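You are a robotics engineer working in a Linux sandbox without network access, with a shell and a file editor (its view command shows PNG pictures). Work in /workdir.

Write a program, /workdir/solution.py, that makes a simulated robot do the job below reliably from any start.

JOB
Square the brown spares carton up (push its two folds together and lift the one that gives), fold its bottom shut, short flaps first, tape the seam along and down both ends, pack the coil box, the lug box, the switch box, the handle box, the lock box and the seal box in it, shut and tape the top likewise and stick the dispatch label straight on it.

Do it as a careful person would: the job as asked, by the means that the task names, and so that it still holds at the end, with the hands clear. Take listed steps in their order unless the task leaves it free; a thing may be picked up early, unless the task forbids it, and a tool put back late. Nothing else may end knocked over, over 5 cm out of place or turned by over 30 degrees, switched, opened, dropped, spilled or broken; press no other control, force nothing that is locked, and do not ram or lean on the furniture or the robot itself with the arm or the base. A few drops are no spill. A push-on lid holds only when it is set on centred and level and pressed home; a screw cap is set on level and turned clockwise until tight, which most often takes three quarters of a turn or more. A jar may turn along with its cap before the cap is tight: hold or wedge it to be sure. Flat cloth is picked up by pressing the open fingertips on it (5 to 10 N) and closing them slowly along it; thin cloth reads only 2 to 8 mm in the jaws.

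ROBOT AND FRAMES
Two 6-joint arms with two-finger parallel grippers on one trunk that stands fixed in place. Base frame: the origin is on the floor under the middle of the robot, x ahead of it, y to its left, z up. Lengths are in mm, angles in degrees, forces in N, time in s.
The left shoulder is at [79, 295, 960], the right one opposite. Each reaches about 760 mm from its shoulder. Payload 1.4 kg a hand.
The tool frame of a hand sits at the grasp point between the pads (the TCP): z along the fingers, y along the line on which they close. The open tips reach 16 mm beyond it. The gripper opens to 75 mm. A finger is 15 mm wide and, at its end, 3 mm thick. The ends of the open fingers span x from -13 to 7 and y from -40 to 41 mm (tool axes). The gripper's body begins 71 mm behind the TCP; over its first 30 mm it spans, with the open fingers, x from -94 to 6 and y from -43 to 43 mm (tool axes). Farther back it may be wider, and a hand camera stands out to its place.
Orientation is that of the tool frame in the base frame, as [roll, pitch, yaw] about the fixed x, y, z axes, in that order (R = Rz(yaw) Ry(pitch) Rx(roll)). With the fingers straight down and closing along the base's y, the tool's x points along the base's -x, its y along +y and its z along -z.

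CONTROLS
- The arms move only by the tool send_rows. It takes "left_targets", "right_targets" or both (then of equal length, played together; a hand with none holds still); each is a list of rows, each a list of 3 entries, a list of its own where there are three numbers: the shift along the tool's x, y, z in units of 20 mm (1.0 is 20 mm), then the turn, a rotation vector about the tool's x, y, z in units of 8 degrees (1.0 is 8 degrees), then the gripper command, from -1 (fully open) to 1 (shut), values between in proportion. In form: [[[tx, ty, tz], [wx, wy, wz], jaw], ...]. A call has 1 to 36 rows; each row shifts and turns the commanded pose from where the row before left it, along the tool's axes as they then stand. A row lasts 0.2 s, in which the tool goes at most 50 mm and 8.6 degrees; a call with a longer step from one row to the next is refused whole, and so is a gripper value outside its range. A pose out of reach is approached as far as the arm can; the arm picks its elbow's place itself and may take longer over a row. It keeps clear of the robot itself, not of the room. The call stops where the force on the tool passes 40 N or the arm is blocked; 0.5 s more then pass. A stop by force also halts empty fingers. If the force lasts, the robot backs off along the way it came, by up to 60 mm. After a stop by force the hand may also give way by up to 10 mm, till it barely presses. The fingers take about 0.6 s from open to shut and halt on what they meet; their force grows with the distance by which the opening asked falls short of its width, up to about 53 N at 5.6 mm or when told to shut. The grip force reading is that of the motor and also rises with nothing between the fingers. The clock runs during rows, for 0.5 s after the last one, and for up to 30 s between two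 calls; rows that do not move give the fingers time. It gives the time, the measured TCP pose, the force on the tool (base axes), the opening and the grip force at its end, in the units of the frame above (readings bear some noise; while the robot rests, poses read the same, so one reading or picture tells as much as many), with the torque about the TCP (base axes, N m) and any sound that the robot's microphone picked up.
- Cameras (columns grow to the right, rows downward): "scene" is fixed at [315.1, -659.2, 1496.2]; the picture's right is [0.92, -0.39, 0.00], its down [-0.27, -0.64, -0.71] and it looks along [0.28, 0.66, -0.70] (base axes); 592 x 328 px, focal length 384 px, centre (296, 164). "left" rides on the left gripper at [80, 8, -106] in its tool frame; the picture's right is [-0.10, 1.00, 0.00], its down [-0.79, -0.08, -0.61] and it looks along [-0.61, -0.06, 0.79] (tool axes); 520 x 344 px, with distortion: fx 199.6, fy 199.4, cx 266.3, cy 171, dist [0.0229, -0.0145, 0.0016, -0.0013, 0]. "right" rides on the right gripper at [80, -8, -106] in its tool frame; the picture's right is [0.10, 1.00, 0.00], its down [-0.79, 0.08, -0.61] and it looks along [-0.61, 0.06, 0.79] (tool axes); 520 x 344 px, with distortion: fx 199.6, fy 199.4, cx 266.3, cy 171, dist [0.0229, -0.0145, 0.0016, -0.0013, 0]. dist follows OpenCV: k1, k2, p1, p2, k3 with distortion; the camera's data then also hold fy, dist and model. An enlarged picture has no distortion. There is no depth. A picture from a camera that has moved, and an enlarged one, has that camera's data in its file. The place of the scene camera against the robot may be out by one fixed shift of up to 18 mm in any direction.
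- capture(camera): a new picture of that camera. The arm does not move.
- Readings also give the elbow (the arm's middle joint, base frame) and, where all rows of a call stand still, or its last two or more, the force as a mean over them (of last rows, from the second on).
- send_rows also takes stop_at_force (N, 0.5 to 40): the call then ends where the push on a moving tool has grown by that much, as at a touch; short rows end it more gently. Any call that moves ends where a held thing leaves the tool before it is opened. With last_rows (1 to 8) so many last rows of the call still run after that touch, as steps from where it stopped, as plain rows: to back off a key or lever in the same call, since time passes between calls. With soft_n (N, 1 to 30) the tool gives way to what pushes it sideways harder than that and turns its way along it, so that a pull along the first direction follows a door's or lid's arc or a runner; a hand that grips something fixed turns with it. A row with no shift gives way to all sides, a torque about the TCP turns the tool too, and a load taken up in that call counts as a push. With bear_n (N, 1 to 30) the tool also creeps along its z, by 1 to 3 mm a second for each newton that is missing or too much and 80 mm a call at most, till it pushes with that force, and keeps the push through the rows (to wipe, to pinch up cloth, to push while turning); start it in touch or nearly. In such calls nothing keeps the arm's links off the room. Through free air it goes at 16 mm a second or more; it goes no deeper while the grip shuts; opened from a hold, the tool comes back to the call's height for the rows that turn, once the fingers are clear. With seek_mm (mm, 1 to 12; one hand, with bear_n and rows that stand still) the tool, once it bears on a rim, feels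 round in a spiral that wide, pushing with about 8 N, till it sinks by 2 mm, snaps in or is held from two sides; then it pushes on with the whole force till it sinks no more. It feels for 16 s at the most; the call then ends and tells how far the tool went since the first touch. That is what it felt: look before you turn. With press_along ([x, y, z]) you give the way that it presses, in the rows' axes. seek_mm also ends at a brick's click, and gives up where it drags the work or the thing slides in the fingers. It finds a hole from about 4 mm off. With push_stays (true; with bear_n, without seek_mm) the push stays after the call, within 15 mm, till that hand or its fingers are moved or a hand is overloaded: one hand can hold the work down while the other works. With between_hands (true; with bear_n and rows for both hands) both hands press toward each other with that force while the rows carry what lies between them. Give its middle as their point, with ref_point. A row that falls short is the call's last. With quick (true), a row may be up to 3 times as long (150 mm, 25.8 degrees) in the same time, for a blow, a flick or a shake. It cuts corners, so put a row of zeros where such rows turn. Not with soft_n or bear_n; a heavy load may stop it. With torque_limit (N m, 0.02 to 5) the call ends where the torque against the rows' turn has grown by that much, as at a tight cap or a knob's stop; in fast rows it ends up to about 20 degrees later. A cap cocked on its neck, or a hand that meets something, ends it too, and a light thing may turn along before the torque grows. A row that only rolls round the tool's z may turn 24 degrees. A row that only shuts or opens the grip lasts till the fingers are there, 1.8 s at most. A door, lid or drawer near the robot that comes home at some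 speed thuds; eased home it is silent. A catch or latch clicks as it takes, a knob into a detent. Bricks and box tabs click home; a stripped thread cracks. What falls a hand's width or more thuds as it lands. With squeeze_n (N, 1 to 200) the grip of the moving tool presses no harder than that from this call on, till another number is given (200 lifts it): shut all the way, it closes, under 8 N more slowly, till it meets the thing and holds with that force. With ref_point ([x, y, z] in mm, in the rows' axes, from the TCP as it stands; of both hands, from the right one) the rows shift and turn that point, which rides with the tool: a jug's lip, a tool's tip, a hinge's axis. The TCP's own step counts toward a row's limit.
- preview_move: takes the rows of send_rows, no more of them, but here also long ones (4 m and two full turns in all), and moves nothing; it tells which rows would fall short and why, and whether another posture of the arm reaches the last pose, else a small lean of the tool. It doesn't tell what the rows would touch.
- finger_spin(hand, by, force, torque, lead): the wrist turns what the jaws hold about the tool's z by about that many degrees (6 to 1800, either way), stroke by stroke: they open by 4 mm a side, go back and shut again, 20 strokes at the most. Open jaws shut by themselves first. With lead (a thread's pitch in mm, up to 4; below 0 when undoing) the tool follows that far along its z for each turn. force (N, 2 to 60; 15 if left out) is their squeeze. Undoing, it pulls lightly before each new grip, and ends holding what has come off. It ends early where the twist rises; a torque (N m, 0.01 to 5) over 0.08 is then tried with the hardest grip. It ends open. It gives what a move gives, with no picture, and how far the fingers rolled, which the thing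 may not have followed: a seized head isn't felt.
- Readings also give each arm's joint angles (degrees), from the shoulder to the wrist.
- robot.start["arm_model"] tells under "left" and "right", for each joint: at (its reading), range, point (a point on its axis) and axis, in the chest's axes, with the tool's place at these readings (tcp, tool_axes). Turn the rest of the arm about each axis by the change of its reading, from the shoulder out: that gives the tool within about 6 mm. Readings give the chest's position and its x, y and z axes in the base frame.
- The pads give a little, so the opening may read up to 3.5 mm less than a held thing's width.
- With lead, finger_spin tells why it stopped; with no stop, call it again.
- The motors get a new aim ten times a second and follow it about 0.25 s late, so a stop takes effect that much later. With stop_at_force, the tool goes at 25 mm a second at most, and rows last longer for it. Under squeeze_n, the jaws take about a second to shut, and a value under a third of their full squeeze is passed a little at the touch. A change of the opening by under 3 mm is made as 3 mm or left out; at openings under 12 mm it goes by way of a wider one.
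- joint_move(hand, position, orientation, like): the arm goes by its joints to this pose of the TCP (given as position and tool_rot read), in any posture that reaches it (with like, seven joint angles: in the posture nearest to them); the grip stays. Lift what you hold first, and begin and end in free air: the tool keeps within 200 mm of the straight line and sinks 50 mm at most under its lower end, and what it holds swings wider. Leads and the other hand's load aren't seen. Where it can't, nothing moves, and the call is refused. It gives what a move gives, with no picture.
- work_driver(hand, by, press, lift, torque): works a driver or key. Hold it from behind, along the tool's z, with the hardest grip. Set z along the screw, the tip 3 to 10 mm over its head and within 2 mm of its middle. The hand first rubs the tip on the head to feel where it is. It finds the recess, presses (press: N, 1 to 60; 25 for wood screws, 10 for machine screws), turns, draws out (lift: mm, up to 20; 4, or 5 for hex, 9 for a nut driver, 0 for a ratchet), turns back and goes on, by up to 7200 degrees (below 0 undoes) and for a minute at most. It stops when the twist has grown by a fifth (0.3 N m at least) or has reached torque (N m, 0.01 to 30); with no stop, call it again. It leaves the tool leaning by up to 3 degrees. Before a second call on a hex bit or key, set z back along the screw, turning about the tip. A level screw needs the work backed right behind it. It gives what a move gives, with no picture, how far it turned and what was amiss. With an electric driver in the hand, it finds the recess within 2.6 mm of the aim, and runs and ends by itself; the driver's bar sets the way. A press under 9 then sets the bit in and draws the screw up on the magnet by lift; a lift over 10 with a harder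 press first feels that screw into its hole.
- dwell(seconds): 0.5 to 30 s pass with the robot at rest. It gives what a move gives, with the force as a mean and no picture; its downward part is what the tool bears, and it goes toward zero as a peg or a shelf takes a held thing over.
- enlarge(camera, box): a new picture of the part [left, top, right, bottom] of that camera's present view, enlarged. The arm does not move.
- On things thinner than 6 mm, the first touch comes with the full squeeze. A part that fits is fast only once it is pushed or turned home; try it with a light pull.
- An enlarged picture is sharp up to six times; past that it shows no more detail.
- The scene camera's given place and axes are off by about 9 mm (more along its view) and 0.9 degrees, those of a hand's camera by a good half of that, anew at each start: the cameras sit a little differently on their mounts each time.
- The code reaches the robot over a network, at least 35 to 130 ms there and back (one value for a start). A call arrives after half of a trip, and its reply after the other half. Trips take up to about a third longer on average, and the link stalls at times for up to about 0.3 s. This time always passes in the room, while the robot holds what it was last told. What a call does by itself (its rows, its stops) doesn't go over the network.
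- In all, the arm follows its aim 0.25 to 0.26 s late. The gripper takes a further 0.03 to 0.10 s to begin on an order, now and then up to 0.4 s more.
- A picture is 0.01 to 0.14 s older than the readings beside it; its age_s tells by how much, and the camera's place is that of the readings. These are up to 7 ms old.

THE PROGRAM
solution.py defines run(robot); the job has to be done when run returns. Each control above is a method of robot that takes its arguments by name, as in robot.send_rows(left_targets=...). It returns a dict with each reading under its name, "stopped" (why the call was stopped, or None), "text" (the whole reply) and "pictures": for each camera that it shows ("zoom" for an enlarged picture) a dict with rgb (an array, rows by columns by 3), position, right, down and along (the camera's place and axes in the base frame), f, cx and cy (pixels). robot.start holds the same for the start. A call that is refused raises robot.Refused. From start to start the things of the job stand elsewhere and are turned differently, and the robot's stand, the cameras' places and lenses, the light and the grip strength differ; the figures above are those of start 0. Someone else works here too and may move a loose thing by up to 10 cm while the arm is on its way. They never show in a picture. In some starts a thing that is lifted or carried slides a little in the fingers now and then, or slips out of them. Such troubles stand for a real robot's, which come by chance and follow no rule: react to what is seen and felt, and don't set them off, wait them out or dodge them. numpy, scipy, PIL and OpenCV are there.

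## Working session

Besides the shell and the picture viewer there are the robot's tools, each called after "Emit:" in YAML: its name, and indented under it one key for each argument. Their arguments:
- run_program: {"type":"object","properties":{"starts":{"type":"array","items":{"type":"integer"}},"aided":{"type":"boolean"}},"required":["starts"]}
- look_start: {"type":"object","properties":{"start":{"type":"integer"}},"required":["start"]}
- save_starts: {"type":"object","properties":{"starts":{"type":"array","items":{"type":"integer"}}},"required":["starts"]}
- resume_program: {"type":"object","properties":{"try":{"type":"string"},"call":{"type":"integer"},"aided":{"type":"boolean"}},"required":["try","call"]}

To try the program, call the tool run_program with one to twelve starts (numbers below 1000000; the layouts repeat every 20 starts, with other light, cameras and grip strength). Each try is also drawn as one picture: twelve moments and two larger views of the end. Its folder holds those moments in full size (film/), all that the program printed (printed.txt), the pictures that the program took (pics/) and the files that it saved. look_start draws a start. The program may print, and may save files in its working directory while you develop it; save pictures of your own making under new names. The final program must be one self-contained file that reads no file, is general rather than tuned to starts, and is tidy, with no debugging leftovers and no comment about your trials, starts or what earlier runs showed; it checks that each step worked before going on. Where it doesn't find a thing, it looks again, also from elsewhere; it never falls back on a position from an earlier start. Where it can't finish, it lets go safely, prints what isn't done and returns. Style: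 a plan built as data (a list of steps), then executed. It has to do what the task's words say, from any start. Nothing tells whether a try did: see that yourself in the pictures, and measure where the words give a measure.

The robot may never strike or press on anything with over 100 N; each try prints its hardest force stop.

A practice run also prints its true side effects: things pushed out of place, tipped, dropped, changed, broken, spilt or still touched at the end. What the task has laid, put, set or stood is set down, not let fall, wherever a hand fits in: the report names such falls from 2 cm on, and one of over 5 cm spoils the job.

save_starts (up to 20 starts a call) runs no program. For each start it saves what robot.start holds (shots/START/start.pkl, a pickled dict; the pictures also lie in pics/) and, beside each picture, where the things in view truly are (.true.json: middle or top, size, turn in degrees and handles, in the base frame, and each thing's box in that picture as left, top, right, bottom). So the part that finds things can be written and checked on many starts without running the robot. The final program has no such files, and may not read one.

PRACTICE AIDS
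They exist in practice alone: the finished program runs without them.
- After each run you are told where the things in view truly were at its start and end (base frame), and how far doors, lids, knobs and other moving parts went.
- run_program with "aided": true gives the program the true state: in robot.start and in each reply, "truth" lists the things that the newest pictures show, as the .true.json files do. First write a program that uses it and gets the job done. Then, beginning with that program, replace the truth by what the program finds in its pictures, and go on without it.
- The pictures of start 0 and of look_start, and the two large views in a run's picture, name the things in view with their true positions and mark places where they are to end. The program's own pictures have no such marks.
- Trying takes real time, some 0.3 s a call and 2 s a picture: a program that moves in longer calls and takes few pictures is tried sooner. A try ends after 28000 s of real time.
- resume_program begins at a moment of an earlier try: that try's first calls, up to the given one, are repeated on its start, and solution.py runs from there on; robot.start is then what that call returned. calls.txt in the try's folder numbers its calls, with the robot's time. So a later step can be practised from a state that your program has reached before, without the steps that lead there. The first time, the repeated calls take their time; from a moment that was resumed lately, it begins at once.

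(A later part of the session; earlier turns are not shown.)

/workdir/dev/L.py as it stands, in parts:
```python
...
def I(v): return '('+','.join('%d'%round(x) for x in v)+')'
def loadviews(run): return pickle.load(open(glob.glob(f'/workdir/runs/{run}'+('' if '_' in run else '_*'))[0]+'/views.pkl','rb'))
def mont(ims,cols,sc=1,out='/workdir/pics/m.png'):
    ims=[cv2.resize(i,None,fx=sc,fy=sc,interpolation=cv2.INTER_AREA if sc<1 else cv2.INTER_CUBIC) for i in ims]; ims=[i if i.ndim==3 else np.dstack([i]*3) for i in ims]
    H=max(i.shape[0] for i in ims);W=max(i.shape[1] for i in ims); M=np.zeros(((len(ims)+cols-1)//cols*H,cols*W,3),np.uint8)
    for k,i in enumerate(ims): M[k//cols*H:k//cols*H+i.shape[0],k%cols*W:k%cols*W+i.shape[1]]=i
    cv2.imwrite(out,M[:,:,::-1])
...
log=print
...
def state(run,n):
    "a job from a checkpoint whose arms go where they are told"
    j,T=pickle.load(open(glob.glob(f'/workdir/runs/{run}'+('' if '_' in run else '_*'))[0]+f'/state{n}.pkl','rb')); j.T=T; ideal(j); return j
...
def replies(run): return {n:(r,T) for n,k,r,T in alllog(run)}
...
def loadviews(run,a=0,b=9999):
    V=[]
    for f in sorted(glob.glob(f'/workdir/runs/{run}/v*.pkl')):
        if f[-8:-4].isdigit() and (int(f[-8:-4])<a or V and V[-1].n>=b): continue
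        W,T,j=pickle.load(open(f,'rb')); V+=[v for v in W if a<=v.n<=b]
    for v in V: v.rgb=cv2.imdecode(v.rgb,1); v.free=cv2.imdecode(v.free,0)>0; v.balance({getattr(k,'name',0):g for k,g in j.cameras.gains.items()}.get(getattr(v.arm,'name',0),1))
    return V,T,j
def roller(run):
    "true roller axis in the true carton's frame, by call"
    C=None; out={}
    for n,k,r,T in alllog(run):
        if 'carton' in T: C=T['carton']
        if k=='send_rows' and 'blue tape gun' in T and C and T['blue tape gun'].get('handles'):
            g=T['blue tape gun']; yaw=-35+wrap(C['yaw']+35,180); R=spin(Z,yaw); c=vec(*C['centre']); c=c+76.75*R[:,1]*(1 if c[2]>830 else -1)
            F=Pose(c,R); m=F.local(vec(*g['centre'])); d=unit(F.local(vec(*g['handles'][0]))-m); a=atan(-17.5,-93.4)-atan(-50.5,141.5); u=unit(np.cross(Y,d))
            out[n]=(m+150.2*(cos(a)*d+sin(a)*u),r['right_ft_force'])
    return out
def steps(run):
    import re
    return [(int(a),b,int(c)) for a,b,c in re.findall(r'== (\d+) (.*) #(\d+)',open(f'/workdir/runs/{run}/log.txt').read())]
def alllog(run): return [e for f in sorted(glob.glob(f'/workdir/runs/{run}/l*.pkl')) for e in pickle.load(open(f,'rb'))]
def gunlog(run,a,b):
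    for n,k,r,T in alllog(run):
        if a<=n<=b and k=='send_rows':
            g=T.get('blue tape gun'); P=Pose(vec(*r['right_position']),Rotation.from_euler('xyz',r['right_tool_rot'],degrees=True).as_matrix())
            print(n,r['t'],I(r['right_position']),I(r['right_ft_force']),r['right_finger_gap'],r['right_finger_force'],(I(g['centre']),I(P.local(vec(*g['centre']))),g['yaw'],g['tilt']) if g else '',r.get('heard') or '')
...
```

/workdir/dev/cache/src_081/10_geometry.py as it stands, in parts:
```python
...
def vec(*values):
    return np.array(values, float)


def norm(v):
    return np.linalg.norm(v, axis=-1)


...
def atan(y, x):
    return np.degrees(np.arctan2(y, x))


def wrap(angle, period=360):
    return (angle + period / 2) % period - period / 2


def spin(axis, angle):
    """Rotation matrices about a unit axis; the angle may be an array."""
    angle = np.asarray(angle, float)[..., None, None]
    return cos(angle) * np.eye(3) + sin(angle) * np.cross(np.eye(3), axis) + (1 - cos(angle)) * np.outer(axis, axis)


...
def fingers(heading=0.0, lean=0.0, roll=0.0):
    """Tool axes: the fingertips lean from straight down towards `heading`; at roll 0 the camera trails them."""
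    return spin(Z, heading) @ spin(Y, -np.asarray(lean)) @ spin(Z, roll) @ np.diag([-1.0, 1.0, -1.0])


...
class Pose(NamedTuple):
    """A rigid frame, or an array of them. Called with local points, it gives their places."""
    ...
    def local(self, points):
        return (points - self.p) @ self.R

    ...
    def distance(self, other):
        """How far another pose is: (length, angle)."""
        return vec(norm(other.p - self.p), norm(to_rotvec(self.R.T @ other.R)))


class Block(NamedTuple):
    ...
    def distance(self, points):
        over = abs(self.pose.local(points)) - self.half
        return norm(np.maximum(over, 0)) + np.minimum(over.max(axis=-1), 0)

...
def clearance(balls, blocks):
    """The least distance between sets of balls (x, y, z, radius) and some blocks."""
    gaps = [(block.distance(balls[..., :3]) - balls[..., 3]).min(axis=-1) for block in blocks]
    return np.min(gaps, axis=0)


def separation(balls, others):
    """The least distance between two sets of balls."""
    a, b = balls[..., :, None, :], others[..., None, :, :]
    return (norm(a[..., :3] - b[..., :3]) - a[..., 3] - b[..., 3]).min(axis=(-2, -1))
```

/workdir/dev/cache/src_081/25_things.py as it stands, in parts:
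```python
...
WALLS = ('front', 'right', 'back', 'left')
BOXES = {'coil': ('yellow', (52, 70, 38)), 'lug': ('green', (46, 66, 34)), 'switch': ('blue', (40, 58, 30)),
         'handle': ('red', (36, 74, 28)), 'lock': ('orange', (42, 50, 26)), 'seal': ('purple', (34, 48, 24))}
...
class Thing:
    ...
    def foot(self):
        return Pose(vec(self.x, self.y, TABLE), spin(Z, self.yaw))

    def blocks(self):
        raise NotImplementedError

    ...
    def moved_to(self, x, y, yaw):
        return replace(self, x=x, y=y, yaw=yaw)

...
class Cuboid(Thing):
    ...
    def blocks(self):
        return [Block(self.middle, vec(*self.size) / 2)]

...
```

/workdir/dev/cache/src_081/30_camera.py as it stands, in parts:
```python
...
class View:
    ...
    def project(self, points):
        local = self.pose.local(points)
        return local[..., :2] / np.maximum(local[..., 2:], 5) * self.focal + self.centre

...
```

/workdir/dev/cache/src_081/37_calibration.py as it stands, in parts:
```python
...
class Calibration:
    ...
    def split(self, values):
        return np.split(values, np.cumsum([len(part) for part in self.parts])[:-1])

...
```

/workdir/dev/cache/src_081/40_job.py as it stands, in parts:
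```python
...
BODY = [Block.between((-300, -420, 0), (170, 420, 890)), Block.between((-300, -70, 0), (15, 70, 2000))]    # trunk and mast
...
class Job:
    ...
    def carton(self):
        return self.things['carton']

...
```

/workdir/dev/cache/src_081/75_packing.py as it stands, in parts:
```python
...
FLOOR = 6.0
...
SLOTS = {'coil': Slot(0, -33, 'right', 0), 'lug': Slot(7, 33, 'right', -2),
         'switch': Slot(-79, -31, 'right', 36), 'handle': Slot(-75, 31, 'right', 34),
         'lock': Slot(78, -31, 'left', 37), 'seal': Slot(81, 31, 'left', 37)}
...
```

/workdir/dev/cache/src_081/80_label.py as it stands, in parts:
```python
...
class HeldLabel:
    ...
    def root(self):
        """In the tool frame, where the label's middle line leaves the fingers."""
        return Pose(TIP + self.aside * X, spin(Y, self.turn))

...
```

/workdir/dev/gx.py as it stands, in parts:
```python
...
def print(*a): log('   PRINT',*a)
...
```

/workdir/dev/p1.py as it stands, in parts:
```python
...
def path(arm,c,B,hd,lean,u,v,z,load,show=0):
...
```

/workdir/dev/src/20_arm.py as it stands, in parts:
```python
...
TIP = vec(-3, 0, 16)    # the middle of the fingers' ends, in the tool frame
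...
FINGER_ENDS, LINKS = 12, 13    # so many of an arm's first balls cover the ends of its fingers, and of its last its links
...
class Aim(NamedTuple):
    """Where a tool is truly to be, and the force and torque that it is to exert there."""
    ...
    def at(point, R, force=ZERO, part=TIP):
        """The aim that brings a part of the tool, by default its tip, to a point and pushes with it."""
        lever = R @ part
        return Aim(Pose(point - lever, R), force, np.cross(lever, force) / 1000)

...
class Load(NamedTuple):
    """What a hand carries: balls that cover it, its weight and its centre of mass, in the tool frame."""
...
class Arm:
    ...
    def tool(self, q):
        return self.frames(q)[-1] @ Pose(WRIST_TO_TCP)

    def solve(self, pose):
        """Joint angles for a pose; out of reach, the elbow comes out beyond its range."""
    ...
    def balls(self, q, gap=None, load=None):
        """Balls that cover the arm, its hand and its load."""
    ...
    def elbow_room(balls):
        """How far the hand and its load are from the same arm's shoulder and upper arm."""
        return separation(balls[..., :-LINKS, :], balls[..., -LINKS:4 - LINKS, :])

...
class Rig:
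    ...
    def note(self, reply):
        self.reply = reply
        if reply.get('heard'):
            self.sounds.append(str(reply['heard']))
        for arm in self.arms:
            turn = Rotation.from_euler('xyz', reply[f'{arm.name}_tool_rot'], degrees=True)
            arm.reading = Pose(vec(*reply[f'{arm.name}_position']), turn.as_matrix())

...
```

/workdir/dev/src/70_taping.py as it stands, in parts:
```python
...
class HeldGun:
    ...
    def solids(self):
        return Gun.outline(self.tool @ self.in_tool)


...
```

```bash
cd /workdir/dev; cat > x_.py <<'E'
exec(open('L.py').read())
for n,k,r,T in alllog('081_start50'):
    g=T.get('lock box')
    if 38<=n<=53: print(n,k,r.get('t'),I(r['left_position']) if 'left_position' in r else '',r.get('left_finger_gap'),(I(g['centre']),round(g['yaw']),round(g['tilt'])) if g else '')
# when do such moves occur in all runs
import re
for d in sorted(glob.glob('/workdir/runs/07[5-9]*')+glob.glob('/workdir/runs/08*')):
    run=os.path.basename(d); last={}; lp=None
    try: LG=alllog(run)
    except Exception: continue
    for n,k,r,T in LG:
        for name,g in T.items():
            if 'centre' in g and 'now' not in g:
                c=vec(*g['centre'])
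                if name in last and norm(c-last[name][0])>20 and abs(c[2]-last[name][0][2])<1.5 and last[name][1]>=n-1 and k=='send_rows' and min(norm(vec(*r[h+'_position'])-c) for h in('left','right'))>(40 if name!='carton' else 200): print(run,n,name,I(c-last[name][0]),'hand before',min(round(norm(vec(*lp[h+'_position'])-last[name][0])) for h in('left','right')),'after',min(round(norm(vec(*r[h+'_position'])-last[name][0])) for h in('left','right')))
                last[name]=(c,n)
        if 'left_position' in r: lp=r
E
python x_.py
```

```text
38 dwell 85.0 (290,217,1080) 0.0 ('(326,67,753)', -156, 0)
39 send_rows 91.5 (317,57,835) 64.2 ('(326,67,753)', -156, 0)
40 send_rows 92.3 (317,56,830) 64.2 ('(326,67,753)', -156, 0)
41 send_rows 93.1 (318,57,830) 64.2 ('(326,67,753)', -156, 0)
42 enlarge None  None ('(326,67,753)', -156, 0)
43 capture None  None ('(326,67,753)', -156, 0)
44 enlarge None  None ('(326,67,753)', -156, 0)
45 send_rows 95.0 (319,53,790) 64.2 ('(377,79,753)', -160, 0)
46 send_rows 95.8 (317,55,788) 64.2 ('(377,79,753)', -160, 0)
47 send_rows 96.6 (316,56,788) 64.2 ('(377,79,753)', -160, 0)
48 send_rows 97.5 (316,56,789) 64.2 ('(377,79,753)', -160, 0)
49 send_rows 98.7 (318,54,780) 64.0 ('(377,79,753)', -160, 0)
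50 send_rows 103.9 (316,56,764) 0.0 ('(349,68,763)', -159, 79)
51 send_rows 105.5 (314,56,763) 63.5 ('(379,78,765)', -167, 65)
52 send_rows 107.8 (313,59,829) 63.5 ('(369,76,761)', 13, 90)
53 send_rows 110.4 (308,202,1088) 63.5 ('(369,76,761)', 13, 90)
075_start32 210 blue tape gun (-25,14,1) hand before 49 after 62
075_start32 211 blue tape gun (-20,13,0) hand before 49 after 59
075_start32 235 blue tape gun (-20,11,0) hand before 51 after 65
075_start32 236 blue tape gun (-18,11,0) hand before 51 after 64
075_start34 81 lug box (-32,35,0) hand before 88 after 48
075_start34 82 lug box (-31,39,0) hand before 72 after 70
075_start38 339 blue tape gun (-23,13,-1) hand before 53 after 63
075_start38 365 blue tape gun (-20,13,1) hand before 53 after 67
075_start38 389 blue tape gun (-20,10,1) hand before 57 after 67
075_start38 417 blue tape gun (21,-12,1) hand before 49 after 28
075_start38 869 coil box (3,-22,0) hand before 130 after 119
075_start38 869 lock box (19,-17,0) hand before 69 after 87
075_start38 870 lock box (16,-15,0) hand before 69 after 85
075_start38 871 coil box (2,-20,1) hand before 131 after 123
075_start38 871 handle box (-17,-21,1) hand before 90 after 101
075_start38 973 blue tape gun (-23,14,1) hand before 55 after 66
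075_start38 997 blue tape gun (-19,14,1) hand before 54 after 69
075_start38 999 blue tape gun (-17,12,0) hand before 54 after 67
075_start39 45 seal box (28,1,0) hand before 81 after 41
075_start39 46 seal box (34,2,0) hand before 51 after 50
075_start40 218 blue tape gun (-22,14,1) hand before 66 after 80
075_start40 219 blue tape gun (-19,10,0) hand before 67 after 77
075_start40 220 blue tape gun (-17,11,0) hand before 68 after 77
075_start40 243 blue tape gun (-17,13,0) hand before 74 after 88
075_start40 289 blue tape gun (16,-14,-1) hand before 79 after 57
075_start40 719 switch box (-13,-23,0) hand before 90 after 78
075_start40 720 lock box (18,-18,-1) hand before 88 after 99
075_start40 721 coil box (3,-22,1) hand before 136 after 126
075_start40 721 switch box (-12,-29,-1) hand before 90 after 78
075_start40 721 handle box (-16,-16,-1) hand before 97 after 105
075_start40 722 coil box (4,-20,-1) hand before 133 after 127
075_start40 722 switch box (-8,-30,1) hand before 90 after 80
075_start40 722 handle box (-14,-20,0) hand before 98 after 106
075_start40 739 switch box (16,21,0) hand before 164 after 140
075_start40 739 handle box (21,16,0) hand before 180 after 165
075_start40 740 coil box (20,17,1) hand before 129 after 92
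075_start40 740 lug box (16,21,0) hand before 152 after 104
075_start40 740 lock box (23,20,0) hand before 155 after 127
075_start40 740 seal box (20,23,0) hand before 177 after 137
075_start45 337 blue tape gun (-21,15,1) hand before 58 after 70
075_start45 338 blue tape gun (-19,11,1) hand before 59 after 67
075_start45 339 blue tape gun (-17,12,0) hand before 58 after 66
075_start45 341 blue tape gun (-16,12,-1) hand before 58 after 65
075_start45 363 blue tape gun (-20,16,0) hand before 59 after 75
075_start45 365 blue tape gun (-17,12,0) hand before 59 after 72
075_start45 410 blue tape gun (20,-15,1) hand before 60 after 37
075_start45 902 lock box (20,-20,-1) hand before 82 after 98
075_start45 903 coil box (9,-22,-1) hand before 135 after 114
075_start45 903 switch box (-7,-27,-1) hand before 75 after 63
075_start45 904 coil box (10,-23,0) hand before 135 after 113
075_start45 904 switch box (-4,-30,-1) hand before 77 after 63
075_start45 904 handle box (-8,-20,-1) hand before 83 after 86
075_start45 904 lock box (24,-16,1) hand before 81 after 100
075_start45 905 coil box (7,-24,0) hand before 135 after 116
075_start45 905 handle box (-11,-23,0) hand before 84 after 93
075_start45 906 coil box (16,-21,0) hand before 137 after 117
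075_start45 906 switch box (6,-32,0) hand before 80 after 69
075_start45 906 lock box (25,-9,0) hand before 81 after 101
075_start45 949 blue tape gun (-1,-20,0) hand before 62 after 111
075_start45 1008 blue tape gun (-20,13,0) hand before 61 after 71
075_start45 1009 blue tape gun (-18,10,-1) hand before 61 after 68
075_start45 1034 blue tape gun (-17,12,0) hand before 62 after 75
075_start45 1059 blue tape gun (-22,15,0) hand before 63 after 68
075_start47 234 blue tape gun (-21,12,0) hand before 51 after 59
075_start47 235 blue tape gun (-18,9,0) hand before 51 after 57
075_start47 259 blue tape gun (-20,12,0) hand before 50 after 64
075_start47 260 blue tape gun (-17,12,0) hand before 50 after 62
075_start49 125 carton (-17,41,0) hand before 101 after 179
079_start40 226 blue tape gun (-20,15,1) hand before 69 after 82
079_start40 227 blue tape gun (-20,14,0) hand before 70 after 81
079_start40 228 blue tape gun (-18,10,0) hand before 70 after 79
079_start40 454 lug box (44,-8,0) hand before 90 after 87
079_start40 739 lock box (17,-19,0) hand before 92 after 101
079_start40 741 coil box (1,-20,1) hand before 135 after 124
079_start40 741 switch box (-12,-27,0) hand before 86 after 74
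079_start40 741 handle box (-16,-15,0) hand before 96 after 104
079_start40 742 coil box (4,-23,0) hand before 134 after 123
079_start40 742 switch box (-8,-32,1) hand before 87 after 75
079_start40 742 handle box (-16,-21,0) hand before 96 after 105
079_start40 742 lock box (16,-12,-1) hand before 80 after 87
079_start40 833 blue tape gun (-21,15,1) hand before 66 after 80
079_start40 834 blue tape gun (-20,13,0) hand before 67 after 78
079_start40 835 blue tape gun (-18,10,-1) hand before 68 after 77
079_start40 859 blue tape gun (-16,14,0) hand before 75 after 89
079_start50 311 blue tape gun (2,-20,0) hand before 73 after 117
079_start50 345 blue tape gun (-28,20,-1) hand before 63 after 81
079_start50 346 blue tape gun (-18,13,0) hand before 64 after 74
079_start50 369 blue tape gun (-17,12,1) hand before 69 after 82
079_start50 423 blue tape gun (-18,9,0) hand before 70 after 92
079_start50 867 coil box (13,-22,1) hand before 135 after 125
079_start50 867 switch box (-3,-30,0) hand before 93 after 86
079_start50 868 coil box (11,-20,1) hand before 132 after 131
079_start50 868 lock box (20,-11,0) hand before 83 after 96
079_start50 869 coil box (14,-21,0) hand before 131 after 130
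079_start50 869 lock box (24,-10,1) hand before 81 after 99
079_start51 313 blue tape gun (-21,13,0) hand before 57 after 73
079_start51 314 blue tape gun (-19,14,0) hand before 58 after 72
079_start51 770 seal box (24,-8,1) hand before 87 after 85
079_start51 771 coil box (8,-25,-1) hand before 135 after 122
079_start51 772 coil box (11,-23,-1) hand before 135 after 125
079_start51 772 lock box (24,-15,1) hand before 80 after 98
079_start51 773 coil box (11,-21,1) hand before 134 after 131
079_start51 774 handle box (-4,-22,-1) hand before 112 after 119
079_start51 774 lock box (22,-10,0) hand before 80 after 97
079_start51 859 blue tape gun (-21,14,0) hand before 56 after 72
081_start32 238 blue tape gun (-25,15,0) hand before 52 after 65
081_start32 239 blue tape gun (-18,10,0) hand before 52 after 59
081_start32 262 blue tape gun (-21,12,0) hand before 53 after 66
081_start32 263 blue tape gun (-18,9,0) hand before 53 after 63
081_start32 779 coil box (0,-23,-1) hand before 132 after 117
081_start32 779 lock box (14,-18,-1) hand before 76 after 90
081_start32 780 lock box (16,-13,0) hand before 75 after 88
081_start32 781 coil box (3,-21,0) hand before 130 after 122
081_start32 781 switch box (-9,-30,0) hand before 80 after 68
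081_start32 781 handle box (-16,-21,0) hand before 82 after 94
081_start32 841 blue tape gun (-24,14,0) hand before 51 after 63
081_start32 842 blue tape gun (-18,11,0) hand before 51 after 59
081_start32 867 blue tape gun (-23,14,0) hand before 53 after 68
081_start34 340 blue tape gun (-25,15,0) hand before 41 after 51
081_start34 341 blue tape gun (-19,12,0) hand before 41 after 47
081_start34 389 blue tape gun (-16,18,1) hand before 50 after 60
081_start34 906 coil box (10,-21,0) hand before 127 after 126
081_start34 906 switch box (-3,-27,-1) hand before 91 after 80
081_start34 906 lock box (23,-14,0) hand before 68 after 91
081_start34 907 switch box (-3,-30,0) hand before 93 after 83
081_start34 907 handle box (-11,-20,-1) hand before 101 after 110
081_start34 908 coil box (13,-20,1) hand before 131 after 133
081_start34 908 lock box (22,-7,-1) hand before 76 after 96
081_start34 972 blue tape gun (-24,15,0) hand before 43 after 53
081_start34 973 blue tape gun (-20,13,-1) hand before 43 after 49
081_start34 975 blue tape gun (-18,11,-1) hand before 41 after 46
081_start34 1000 blue tape gun (-25,15,0) hand before 44 after 54
081_start34 1024 blue tape gun (-21,13,0) hand before 41 after 52
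081_start47 237 blue tape gun (-24,16,0) hand before 49 after 61
081_start47 261 blue tape gun (-19,10,1) hand before 48 after 59
081_start47 262 blue tape gun (-17,14,0) hand before 48 after 59
081_start47 614 switch box (54,-3,0) hand before 394 after 78
081_start47 857 coil box (11,-19,1) hand before 131 after 127
081_start47 858 coil box (8,-22,-1) hand before 131 after 121
081_start47 858 switch box (-5,-26,0) hand before 91 after 75
081_start47 858 lock box (23,-18,-1) hand before 74 after 95
081_start47 859 coil box (11,-20,-1) hand before 132 after 121
081_start47 859 switch box (-1,-26,-1) hand before 91 after 74
081_start47 859 lock box (24,-13,0) hand before 74 after 93
081_start47 860 lock box (22,-12,-1) hand before 73 after 92
081_start47 861 coil box (14,-22,-1) hand before 131 after 117
081_start47 861 lock box (22,-11,1) hand before 75 after 94
081_start47 922 blue tape gun (-24,15,0) hand before 50 after 61
081_start47 923 blue tape gun (-18,11,0) hand before 50 after 57
081_start47 948 blue tape gun (-22,13,0) hand before 52 after 64
081_start47 1040 blue tape gun (-20,12,0) hand before 48 after 59
081_start50 45 lock box (51,12,0) hand before 78 after 40
081_start50 289 blue tape gun (-42,2,1) hand before 68 after 105
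081_start50 323 blue tape gun (-23,13,0) hand before 69 after 80
081_start50 348 blue tape gun (-20,11,1) hand before 73 after 85
081_start50 373 blue tape gun (-21,8,-1) hand before 70 after 78
081_start50 856 switch box (-3,-23,1) hand before 89 after 83
081_start50 857 coil box (11,-23,-1) hand before 135 after 121
081_start50 857 lock box (27,-18,1) hand before 78 after 97
081_start50 857 seal box (21,-5,1) hand before 100 after 97
081_start50 858 coil box (12,-23,-1) hand before 134 after 123
081_start50 858 lock box (26,-15,1) hand before 75 after 93
081_start50 859 lock box (24,-11,-1) hand before 72 after 88
081_start50 860 coil box (13,-21,-1) hand before 130 after 129
081_start50 879 switch box (18,26,0) hand before 130 after 120
081_start50 879 handle box (25,17,0) hand before 166 after 151
081_start53 284 blue tape gun (-24,14,0) hand before 60 after 73
081_start53 285 blue tape gun (-18,12,0) hand before 60 after 69
081_start53 310 blue tape gun (-23,13,0) hand before 64 after 79
081_start53 561 coil box (51,-20,0) hand before 370 after 87
081_start53 911 seal box (26,-8,0) hand before 91 after 86
081_start53 912 lock box (22,-18,-1) hand before 79 after 95
081_start53 913 coil box (12,-21,0) hand before 129 after 118
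081_start53 913 switch box (-2,-28,0) hand before 83 after 70
081_start53 913 lock box (26,-14,1) hand before 77 after 93
081_start53 913 seal box (20,-2,0) hand before 86 after 84
081_start53 914 coil box (11,-20,1) hand before 127 after 121
081_start53 914 lock box (22,-9,-1) hand before 73 after 87
081_start53 915 coil box (15,-21,0) hand before 125 after 119
081_start53 915 switch box (4,-32,-1) hand before 85 after 70
081_start53 915 handle box (-6,-24,-1) hand before 90 after 97
081_start53 915 lock box (23,-9,1) hand before 71 after 87
081_start53 975 blue tape gun (-24,12,0) hand before 65 after 77
081_start53 976 blue tape gun (-18,13,0) hand before 66 after 75
081_start53 1001 blue tape gun (-20,14,0) hand before 69 after 83
081_start53 1169 blue tape gun (21,-8,0) hand before 74 after 52
081_start56 330 blue tape gun (-24,13,0) hand before 65 after 77
081_start56 331 blue tape gun (-19,12,0) hand before 65 after 74
081_start56 355 blue tape gun (-19,12,1) hand before 66 after 79
081_start56 356 blue tape gun (-19,11,-1) hand before 67 after 79
081_start56 382 blue tape gun (-20,14,1) hand before 65 after 74
081_start56 979 seal box (23,-11,1) hand before 92 after 93
081_start56 980 coil box (9,-21,0) hand before 130 after 123
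081_start56 980 switch box (-6,-25,0) hand before 83 after 65
081_start56 980 lock box (23,-16,0) hand before 85 after 103
081_start56 980 seal box (20,-4,0) hand before 91 after 90
081_start56 981 coil box (14,-19,-1) hand before 129 after 121
081_start56 981 switch box (1,-27,-1) hand before 81 after 62
081_start56 981 lock box (24,-14,0) hand before 84 after 101
081_start56 981 seal box (20,-3,0) hand before 90 after 90
081_start56 982 lock box (21,-11,0) hand before 83 after 98
081_start56 983 coil box (15,-20,1) hand before 127 after 117
081_start56 983 lock box (24,-9,1) hand before 82 after 99
081_start56 1040 blue tape gun (-23,14,1) hand before 70 after 82
081_start56 1041 blue tape gun (-19,12,0) hand before 70 after 79
081_start56 1043 blue tape gun (-17,12,-1) hand before 71 after 78
081_start57 297 blue tape gun (-24,15,0) hand before 55 after 67
081_start57 298 blue tape gun (-17,12,0) hand before 55 after 62
081_start57 323 blue tape gun (-20,14,0) hand before 57 after 68
081_start57 801 lock box (24,-18,1) hand before 74 after 93
081_start57 801 seal box (22,-8,1) hand before 88 after 85
081_start57 802 coil box (6,-22,-1) hand before 132 after 118
081_start57 802 lock box (22,-16,-1) hand before 73 after 90
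081_start57 803 coil box (9,-21,0) hand before 132 after 118
081_start57 803 switch box (-4,-27,0) hand before 81 after 66
081_start57 803 lock box (21,-13,0) hand before 72 after 88
081_start57 804 lock box (21,-10,0) hand before 72 after 88
081_start57 805 coil box (13,-21,-1) hand before 130 after 116
081_start57 805 lock box (23,-8,1) hand before 72 after 89
081_start57 866 blue tape gun (-25,15,0) hand before 54 after 66
081_start57 867 blue tape gun (-18,11,0) hand before 54 after 62
081_start57 892 blue tape gun (-18,12,1) hand before 56 after 67
081_start57 1003 dispatch label (-112,-319,1) hand before 51 after 317
081_start58 320 blue tape gun (-25,14,1) hand before 52 after 66
081_start58 321 blue tape gun (-23,10,0) hand before 53 after 62
081_start58 345 blue tape gun (-19,10,1) hand before 51 after 63
081_start58 346 blue tape gun (-22,10,0) hand before 51 after 64
081_start58 851 lock box (15,-19,0) hand before 73 after 91
081_start58 852 coil box (2,-22,0) hand before 129 after 121
081_start58 852 handle box (-17,-18,1) hand before 86 after 95
081_start58 852 lock box (14,-15,-1) hand before 73 after 88
081_start58 853 coil box (4,-21,-1) hand before 130 after 121
081_start58 853 handle box (-14,-21,-1) hand before 85 after 94
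081_start58 912 blue tape gun (-23,13,0) hand before 52 after 63
081_start58 941 blue tape gun (-24,14,1) hand before 52 after 64
081_start58 942 blue tape gun (-18,10,-1) hand before 52 after 59
081_start58 969 blue tape gun (-17,11,1) hand before 50 after 61
081_start58 970 blue tape gun (-20,9,0) hand before 51 after 62
081_start62 60 lug box (53,-6,0) hand before 451 after 85
081_start62 280 blue tape gun (-25,15,0) hand before 54 after 67
081_start62 281 blue tape gun (-19,12,0) hand before 54 after 63
081_start62 304 blue tape gun (-23,11,0) hand before 52 after 66
081_start62 353 blue tape gun (17,-16,1) hand before 51 after 29
081_start62 794 coil box (0,-25,-1) hand before 130 after 119
081_start62 794 switch box (-15,-28,-1) hand before 86 after 73
081_start62 794 lock box (16,-19,-1) hand before 71 after 88
081_start62 795 lock box (16,-15,0) hand before 71 after 86
081_start62 796 coil box (1,-22,1) hand before 130 after 128
081_start62 797 switch box (-8,-29,0) hand before 88 after 83
081_start62 859 blue tape gun (-27,17,0) hand before 51 after 67
081_start62 861 blue tape gun (-18,12,-1) hand before 51 after 60
081_start62 884 blue tape gun (-21,12,0) hand before 51 after 65
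081_start62 990 blue tape gun (22,-12,0) hand before 49 after 25
```

```bash
cd /workdir/dev; cat > x_.py <<'E'
exec(open('L.py').read())
tot=0
for d in sorted(glob.glob('/workdir/runs/07*')+glob.glob('/workdir/runs/08*')):
    run=os.path.basename(d)
    try: LG=alllog(run); S=steps(run)
    except Exception: continue
    tot+=sum(1 for s in S if 'pack the' in s[1])
    for i,(n,k,r,T) in enumerate(LG):
        if 'left the tool' in (r.get('stopped') or ''):
            s=[x for x in S if x[2]<=n][-1]
            if 'pack' in s[1] or 'room' in s[1]:
                h='left' if 'left hand' in r['stopped'] else 'right'; p=vec(*r[h+'_position'])
                prev={}
                for e in LG[max(0,i-4):i]: prev.update(e[3])
                name=max((b for b in prev if b.endswith(' box')),key=lambda b:prev[b]['centre'][2]) if 'room' in s[1] else s[1].split()[2]+' box'
                g=next((e[3][name] for e in LG[i+2:] if name in e[3]),None)
                print(run,n,s[0],name,I(p),g and (I(g['centre']),round(g['tilt'])))
print(tot)
E
python x_.py | tail -30
```

```text
071_start1 50 1 coil box (382,-48,824) ('(376,134,759)', 0)
072_start29 556 20 lug box (565,100,816) ('(574,98,757)', 0)
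075_start34 101 1 coil box (370,38,836) ('(500,120,759)', 0)
075_start45 92 1 lug box (523,93,827) ('(526,9,757)', 0)
081_start34 596 20 lug box (364,7,1008) ('(401,49,757)', 0)
081_start47 727 24 lock box (283,184,832) ('(278,168,753)', 0)
081_start53 47 1 coil box (339,88,829) ('(457,143,759)', 0)
081_start56 92 1 coil box (626,-93,836) ('(353,147,759)', 0)
081_start56 114 1 coil box (617,-97,834) ('(353,147,759)', 0)
081_start56 883 25 seal box (402,153,806) ('(421,147,752)', 0)
081_start58 73 1 coil box (517,153,831) ('(515,146,759)', 0)
081_start58 74 1 coil box (517,155,830) ('(515,146,759)', 0)
081_start58 682 22 handle box (381,65,934) ('(388,104,754)', 0)
159
```

```bash
cd /workdir/dev; cat > x_.py <<'E'
exec(open('L.py').read())
run='081_start58'
print([s for s in steps(run) if 520<s[2]<660])
R=replies(run)
import re
cps=[int(x) for x in re.findall(r'CHECKPOINT (\d+)',open(f'/workdir/runs/{run}/log.txt').read())]
j=state(run,max(c for c in cps if c<598))
for n in range(594,603):
    r,T=R[n]
    if 'left_position' not in r: continue
    j.rig.note(r); B=j.right.balls(j.right.q); L=j.left.balls(j.left.q)
    d={k:min(b.distance(B[:,:3])-B[:,3] for b in t.blocks() for B in [B] if 0) if 0 else np.min([b.distance(B[:,:3])-B[:,3] for b in t.blocks()],axis=0) for k,t in j.things.items()}
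    print(n,I(r['right_position']),I(j.right.q),I(r['right_ft_force']),'L',I(r['left_position']),'sep %d elbow %d body %d'%(separation(B,L),j.right.elbow_room(B),clearance(B,BODY)),{k:(int(v.min()),int(v.argmin())-len(B)) for k,v in d.items() if v.min()<40},I(d['carton'][-LINKS:]))
E
python x_.py; grep -rl "leant" /workdir/runs/08*/ /workdir/runs/07*/ --include=*.txt | head; sed -n '596,601p' /workdir/runs/081_start58/calls.txt
```

```text
[(20, 'pack the lug box ', 547), (21, 'pack the switch box ', 611), (22, 'pack the handle box ', 645)]
594 (466,-149,820) (26,43,83,50,-4,-64) (0,0,-2) L (265,400,1098) sep 425 elbow 232 body 46 {'carton': (7, -16)} (263,218,209,211,234,198,168,143,111,56,44,45,82)
595 (468,-150,790) (26,46,84,45,-4,-64) (0,0,-1) L (265,400,1098) sep 427 elbow 239 body 46 {'carton': (0, -23)} (263,214,200,197,217,177,146,119,84,35,14,16,53)
596 (468,-149,787) (26,47,85,44,-5,-64) (1,0,-1) L (265,400,1098) sep 426 elbow 240 body 46 {'carton': (1, -23)} (263,214,200,197,216,176,143,116,82,34,12,13,51)
597 (468,-148,776) (26,48,85,42,-5,-64) (1,0,-1) L (265,400,1098) sep 427 elbow 243 body 46 {'carton': (1, -2)} (263,212,197,192,209,168,135,107,72,29,2,2,40)
598 (468,-150,776) (26,48,85,42,-5,-64) (-4,0,0) L (265,400,1098) sep 427 elbow 242 body 46 {'carton': (1, -23)} (263,212,196,192,209,168,135,107,72,29,2,2,40)
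599 (453,-128,966) (25,31,68,71,7,-65) (0,0,-1) L (265,400,1098) sep 422 elbow 198 body 46 {} (263,236,243,260,303,289,275,265,253,195,202,205,238)
600 (453,-128,966) (25,31,67,71,6,-65) (0,0,0) L (286,221,1081) sep 251 elbow 198 body 46 {} (263,235,242,259,303,288,275,265,253,195,201,205,238)
601 (211,-292,1096) (7,-35,102,83,-1,-22) (0,-1,1) L (286,221,1081) sep 383 elbow 71 body 46 {} (263,322,389,456,499,482,464,449,428,363,373,378,409)
/workdir/runs/081_start58/log.txt
/workdir/runs/074_start23/log.txt
596 1039.4 s send_rows
597 1040.4 s send_rows
598 1041.6 s send_rows
599 1044.8 s send_rows
600 1047.2 s send_rows
601 1050.5 s send_rows
```

```bash
cd /workdir/dev; grep -h "leant" /workdir/runs/081_start58/log.txt /workdir/runs/074_start23/log.txt | cut -c1-250; grep -B3 "leant" /workdir/runs/074_start23/log.txt | grep == ; cat > x_.py <<'E'
exec(open('L.py').read())
j=state('081_start58',547); print(j.carton)
j.things['carton']=j.carton.moved_to(400,-145,-90)
def test(name,tilt,lean,dz=0,x=400,along=None):
    c=j.carton.moved_to(x,-145 if SLOTS[name].hand=='right' else -65,-90); slot=SLOTS[name]; arm=getattr(j,slot.hand); side=np.sign(slot.across)
    R=c.foot.R@spin(X,tilt*side)@fingers(90-90*arm.side,lean); h=BOXES[name][1][2]
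    P=Aim.at(c.foot(((slot.along if along is None else along)-arm.side*min(lean,40)/5,slot.across,FLOOR+max(h-12,16)+dz)),R,part=TIP-9*Z).pose
    B=arm.balls(arm.solve(P),BOXES[name][1][0]+11,Load()); d=np.array([b.distance(B[:,:3])-B[:,3] for b in c.blocks()])
    return 'hand %d wrist %d(%s)'%(d[:,FINGER_ENDS:-LINKS].min(),d[:,-4:].min(),WALLS[d[:,-4:].min(1).argmin()//3][0])
for n,s in SLOTS.items(): print(n,[test(n,6,s.lean,x=x) for x in (370,400,450)])
for tilt in (6,3): print(tilt,[test('lug',tilt,l,x=440) for l in (-8,-2,5,10,15)])
E
python x_.py
```

```text
  !! 598 1041.6 {'the right forearm leant on something, up to 6 N': ''}
  !! 599 1044.8 {'the right forearm leant on something, up to 5 N': ''}
  !! 612 1098.7 {'the right forearm leant on something, up to 4 N': ''}
== 20 pack the lug box  #559
Carton(x=np.float64(439.5), y=np.float64(-144.25), yaw=np.float64(-89.5), corner=np.float64(87.25), lying=False, lower=90, front=0.0, right=0.0, back=0.0, left=0.0)
coil ['hand 0 wrist 0(b)', 'hand 0 wrist -2(b)', 'hand 0 wrist -4(b)']
lug ['hand 0 wrist -2(b)', 'hand 0 wrist -1(b)', 'hand 0 wrist -1(b)']
switch ['hand 4 wrist 4(b)', 'hand 4 wrist 1(b)', 'hand 4 wrist -1(b)']
handle ['hand 2 wrist 3(b)', 'hand 2 wrist 2(b)', 'hand 2 wrist 1(b)']
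lock ['hand 5 wrist 25(f)', 'hand 5 wrist 25(f)', 'hand 5 wrist 23(b)']
seal ['hand 4 wrist 17(b)', 'hand 4 wrist 15(b)', 'hand 4 wrist 13(b)']
6 ['hand 1 wrist -9(b)', 'hand 0 wrist -1(b)', 'hand -15 wrist 4(b)', 'hand -22 wrist 7(b)', 'hand -12 wrist 8(b)']
3 ['hand -1 wrist -14(b)', 'hand 0 wrist -6(b)', 'hand -14 wrist 0(b)', 'hand -22 wrist 3(b)', 'hand -12 wrist 5(b)']
```

```bash
cd /workdir/dev; cat src/80_label.py; cat > x_.py <<'E'
exec(open('L.py').read())
for d in sorted(glob.glob('/workdir/runs/07[1-9]*')+glob.glob('/workdir/runs/08*')):
    run=os.path.basename(d)
    if not os.path.exists(d+'/log.txt'): continue
    S=steps(run)
    if not S or S[-1][0]!=38: continue
    T={}; out=[]; n37=[s[2] for s in S if s[0]==37][0]; last=None
    for n,k,r,t in alllog(run):
        T.update(t)
        if n>n37 and 'dispatch label' in t and k=='send_rows':
            y=round(wrap(T['dispatch label']['yaw']-T['inside']['yaw'],90))
            if y!=last: out.append('%d:%d'%(n-n37,y)); last=y
    c=T['inside']; F=Pose(vec(*c['top']),spin(Z,-35+wrap(c['yaw']+35,180)))
    print(run,I(F.local(vec(*T['dispatch label']['centre']))),' '.join(out),'rub at',[s[2] for s in S if s[0]==38][0]-n37)
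E
python x_.py
```

```text
# --------------------------------------------------------------------------------------------------- the label

LABEL_LANE = 33    # from the seam to the middle of the label
PINCHED = 16       # so much of the label's length is between the fingers


@dataclass(frozen=True)
class HeldLabel:
    """The label in a tool: how far it is off the fingers' middle, how far it stands out, its turn and its droop."""
    tool: Pose
    turn: float
    aside: float = 0.0
    free: float = LABEL_SIZE[1] - PINCHED
    droop: float = 18.0

    @property
    def root(self):
        """In the tool frame, where the label's middle line leaves the fingers."""
        return Pose(TIP + self.aside * X, spin(Y, self.turn))

    def solids(self):
        root = self.tool @ self.root
        slopes = self.droop * (1 - np.linspace(7 / 8, 1 / 8, 4)[:, None] ** 3)
        line = np.cumsum([ZERO, *self.free / 4 * (cos(slopes) * Z - np.sign(root.R[2, 1]) * sin(slopes) * Y)], axis=0)
        edges = root(line[:, None] + LABEL_SIZE[0] / 2 * np.array([X, -X]))
        return [np.concatenate(pair) for pair in zip(edges, edges[1:])]


def label_evidence(views):
    return Evidence(views, 'pale green', 'table carton tape dark', printed='dark')


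def peeling_ways(job, label):
    """Ways to pinch the end that the feeder holds out and peel the label off upward."""
    along = label.foot.R[:, 1]
    for turn, lean in itertools.product(range(-60, 61, 15), (72, 66, 60)):
        R = fingers(label.yaw + 90, lean, -90) @ spin(Y, -turn)
        pinch = Aim.at(label.middle((PINCHED - LABEL_SIZE[1] / 2) * Y), R)
        aims = [pinch.shifted(-45 * along), pinch, pinch.shifted(50 * Z + 8 * along), pinch.shifted(120 * Z - 30 * along)]
        yield Way(job.left, aims, 30, abs(turn) / 150 + (72 - lean) / 60, turn)


def take_label(job):
    job.rest()
    job.things['feeder'], job.things['label'] = find_feeder(job.look(job.things['feeder'], 110), job.edge)
    job.held_label, job.left.load = None, Load()
    way = needed(job.choose(peeling_ways(job, job.things['label']), ['feeder', 'label']), 'take the label')
    job.begin(way)
    job.follow([way], 1, 2)
    job.rig.grip(job.left, 0)
    job.follow([way], 2, speed=6)
    job.held_label = HeldLabel(job.left.pose, way.note)
    corners = job.left.pose.local(np.concatenate(job.held_label.solids()))
    job.left.load = Load(tuple((*corner, 20) for corner in corners))


def laying_ways(job):
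    """Ways to lower the label's far end onto its place and let the rest follow."""
    held, lid = job.held_label, job.carton.lid
    for lean in (66, 60, 54):
        R = fingers(job.carton.yaw, lean, -90) @ held.root.R.T
        roots = [lid((LABEL_SIZE[1] / 2 - held.free * cos(slope), LABEL_LANE, held.free * sin(slope)))
                 for slope in np.linspace(105 - lean, 7, 4)]
        aims = [Aim.at(root, R, part=held.root.p) for root in roots]
        yield Way(job.left, [aims[0].shifted(35 * Z), *aims, aims[-1].shifted(-40 * lid.R[:, 0])], cost=(66 - lean) / 60)


def has_label(job):
    """Bring the label over its place and see how it sits in the jaws."""
    if not job.held_label:
        return False
    job.begin(needed(job.choose(laying_ways(job), ['carton'], []), 'bring the label to the carton'))
    guess = replace(job.held_label, tool=job.left.pose)
    evidence = label_evidence(job.look_at_load(job.left, guess))
    job.held_label = evidence.fit([guess], turn=4, aside=4, free=4, droop=4)
    return evidence.support(job.held_label) > 0.8


def pressing_ways(job, point, force):
    """Ways for the right fingertip to press on a point of the lid."""
    for toe, lean in itertools.product((60, 90, 120), (25, 40, 55, 65)):
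        press = Aim.against(job.carton.lid(point), fingers(job.carton.yaw + toe, lean), -Z, force)
        yield Way(job.right, [press.relaxed().shifted(45 * Z), press.relaxed(), press], cost=lean / 200)


def lay_label(job):
    """Lay the label on the lid and let go of it while the other hand holds its far end down."""
    if not job.held_label:
        return
    way = needed(job.choose(laying_ways(job), ['carton'], []), 'lay the label on the carton')
    job.rig.track({job.left: way.aims[:1] + way.aims[:-1]}, 8, job.held_label.root.p)
    job.left.load = Load()
    hold = needed(job.choose(pressing_ways(job, (42, LABEL_LANE, 0), 12), ['carton']), 'hold the label down')
    job.begin(hold)
    job.follow([hold], 1, speed=8)
    job.rig.grip(job.left, 14)
    job.held_label = None
    job.rig.move({job.left: [way.aims[-1], way.aims[-1].shifted(60 * Z)]}, 6)
    job.rig.move({job.right: hold.aims[1::-1]}, 10)


def labelled(job):
    """Whether the label lies on the lid, along its edges."""
    carton = see_carton(job)
    x, y, z = carton.lid(LABEL_LANE * Y)
    place = Cuboid(x, y, carton.yaw - 90, tuple(LABEL_SIZE), z - TABLE)
    evidence = label_evidence(job.look(place, 30))
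    label = evidence.fit([place], x=8, y=8, yaw=4)
    log('   label',I(carton.lid.local(label.middle.p)),label.yaw-place.yaw,evidence.support(label))
    return evidence.support(label) > 0.8 and label.is_near(place, 25, 8)


def rubbing_way(job, gap):
    """The way to draw the left fingertips over the label from its far end."""
    R = fingers(job.carton.yaw, 43)
    stroke = [Aim.against(job.carton.lid((along, LABEL_LANE, 0)), R, -Z, 8) for along in np.linspace(53, -60, 6)]
    first, last = stroke[0].relaxed(), stroke[-1].relaxed()
    return Way(job.left, [first.shifted(35 * Z), first, *stroke, last, last.shifted(35 * Z)], gap)


def rub_label(job):
    """Rub the label down from its middle outward while the other hand holds the carton."""
    strokes = [rubbing_way(job, gap) for gap in (0, 28, 58)]
    holds = [way._replace(aims=way.aims + way.aims[-1:] * 7) for way in pressing_ways(job, (60, -58, 0), 15)]
    _, hold = needed(job.choose_pair([strokes[-1], *holds], ['carton']), 'rub the label down')
    job.begin(hold)
    job.follow([hold], 1, 3, speed=10)
    for way in strokes:
        job.begin(way)
        job.follow([way], 1, 2, speed=8)
        job.rig.track({job.left: way.aims[2:-2]}, 8, normal=Z)
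        job.follow([way], -2, speed=10)
    job.rig.move({job.right: hold.aims[1::-1]}, 10)
    job.rubbed = True


def rubbed(job):
    return job.rubbed and labelled(job)


071_start2 (2,30,97) 1:0 rub at 21
075_start38 (0,38,97) 1:0 rub at 23
075_start45 (0,32,97) 1:-1 rub at 21
079_start40 (-3,36,97) 1:1 rub at 22
079_start51 (0,34,97) 1:0 rub at 21
081_start32 (4,35,97) 1:0 rub at 21
081_start34 (2,34,97) 1:2 4:3 rub at 21
081_start47 (-3,32,97) 1:-1 rub at 21
081_start53 (-2,35,97) 1:1 rub at 21
081_start57 (3,31,97) 1:7 rub at 21
081_start58 (6,33,97) 1:4 rub at 23
081_start62 (0,32,97) 1:0 rub at 20
```

```bash
cd /workdir/dev; cat > x_.py <<'E'
exec(open('L.py').read())
ims=[]
for run in ('081_start57','081_start58','081_start34','081_start32'):
    S=steps(run); a=[s[2] for s in S if s[0]==36]; b=[s[2] for s in S if s[0]==37][0]
    V,T,_=loadviews(run,b-4,b); j=state(run,b); h=j.held_label; root=h.tool@h.root
    R=replies(run); print(run,a,b,'turn %.1f aside %.1f free %.1f droop %.1f'%(h.turn,h.aside,h.free,h.droop),'heading',round(atan(root.R[1,2],root.R[0,2]),1),'true',T['dispatch label']['yaw'],T['dispatch label']['tilt'],'carton',round(j.carton.yaw,1),T['inside']['yaw'],'feeder label',j.things['label'].yaw,[R[n][1]['dispatch label']['yaw'] for n in range(a[-1],b) if 'dispatch label' in R[n][1]])
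    for v in V:
        im=v.rgb.copy()
        for s in h.solids(): cv2.polylines(im,[cv2.convexHull(np.int32(v.project(s)))],True,(255,0,0),1)
        ims.append(im)
mont(ims[:4],2,0.9)
E
python x_.py
```

```text
081_start57 [993] 1007 turn -8.0 aside 3.0 free 101.0 droop 18.0 heading -42.8 true -118.0 0 carton -34.0 -35.0 feeder label -75.75 [-76.0, -76.0, -76.0, -76.0, -76.0, -76.0, -76.0, -76.0, -76.0, -77.0, -124.0, -125.0, -125.0, -125.0]
081_start58 [1074] 1090 turn -4.5 aside 5.5 free 98.2 droop 18.5 heading -38.5 true -119.0 0 carton -33.8 -33.0 feeder label -88.0 [-87.0, -87.0, -87.0, -87.0, -87.0, -87.0, -87.0, -87.0, -87.0, -87.0, -123.0, -123.0, -123.0, -123.0, -123.0, -123.0]
081_start34 [1122] 1137 turn 13.0 aside 4.0 free 97.5 droop 14.0 heading -35.6 true -122.0 0 carton -34.0 -35.0 feeder label -99.0 [-99.0, -99.0, -99.0, -99.0, -99.0, -99.0, -99.0, -99.0, -99.0, -99.0, -99.0, -99.0, -124.0, -124.0, -124.0]
081_start32 [970] 986 turn 15.5 aside 0.0 free 99.5 droop 16.5 heading -33.9 true -124.0 0 carton -34.5 -34.0 feeder label -63.25 [-63.0, -63.0, -63.0, -63.0, -63.0, -63.0, -63.0, -63.0, -63.0, -63.0, -124.0, -124.0, -124.0, -124.0, -124.0, -124.0]
```

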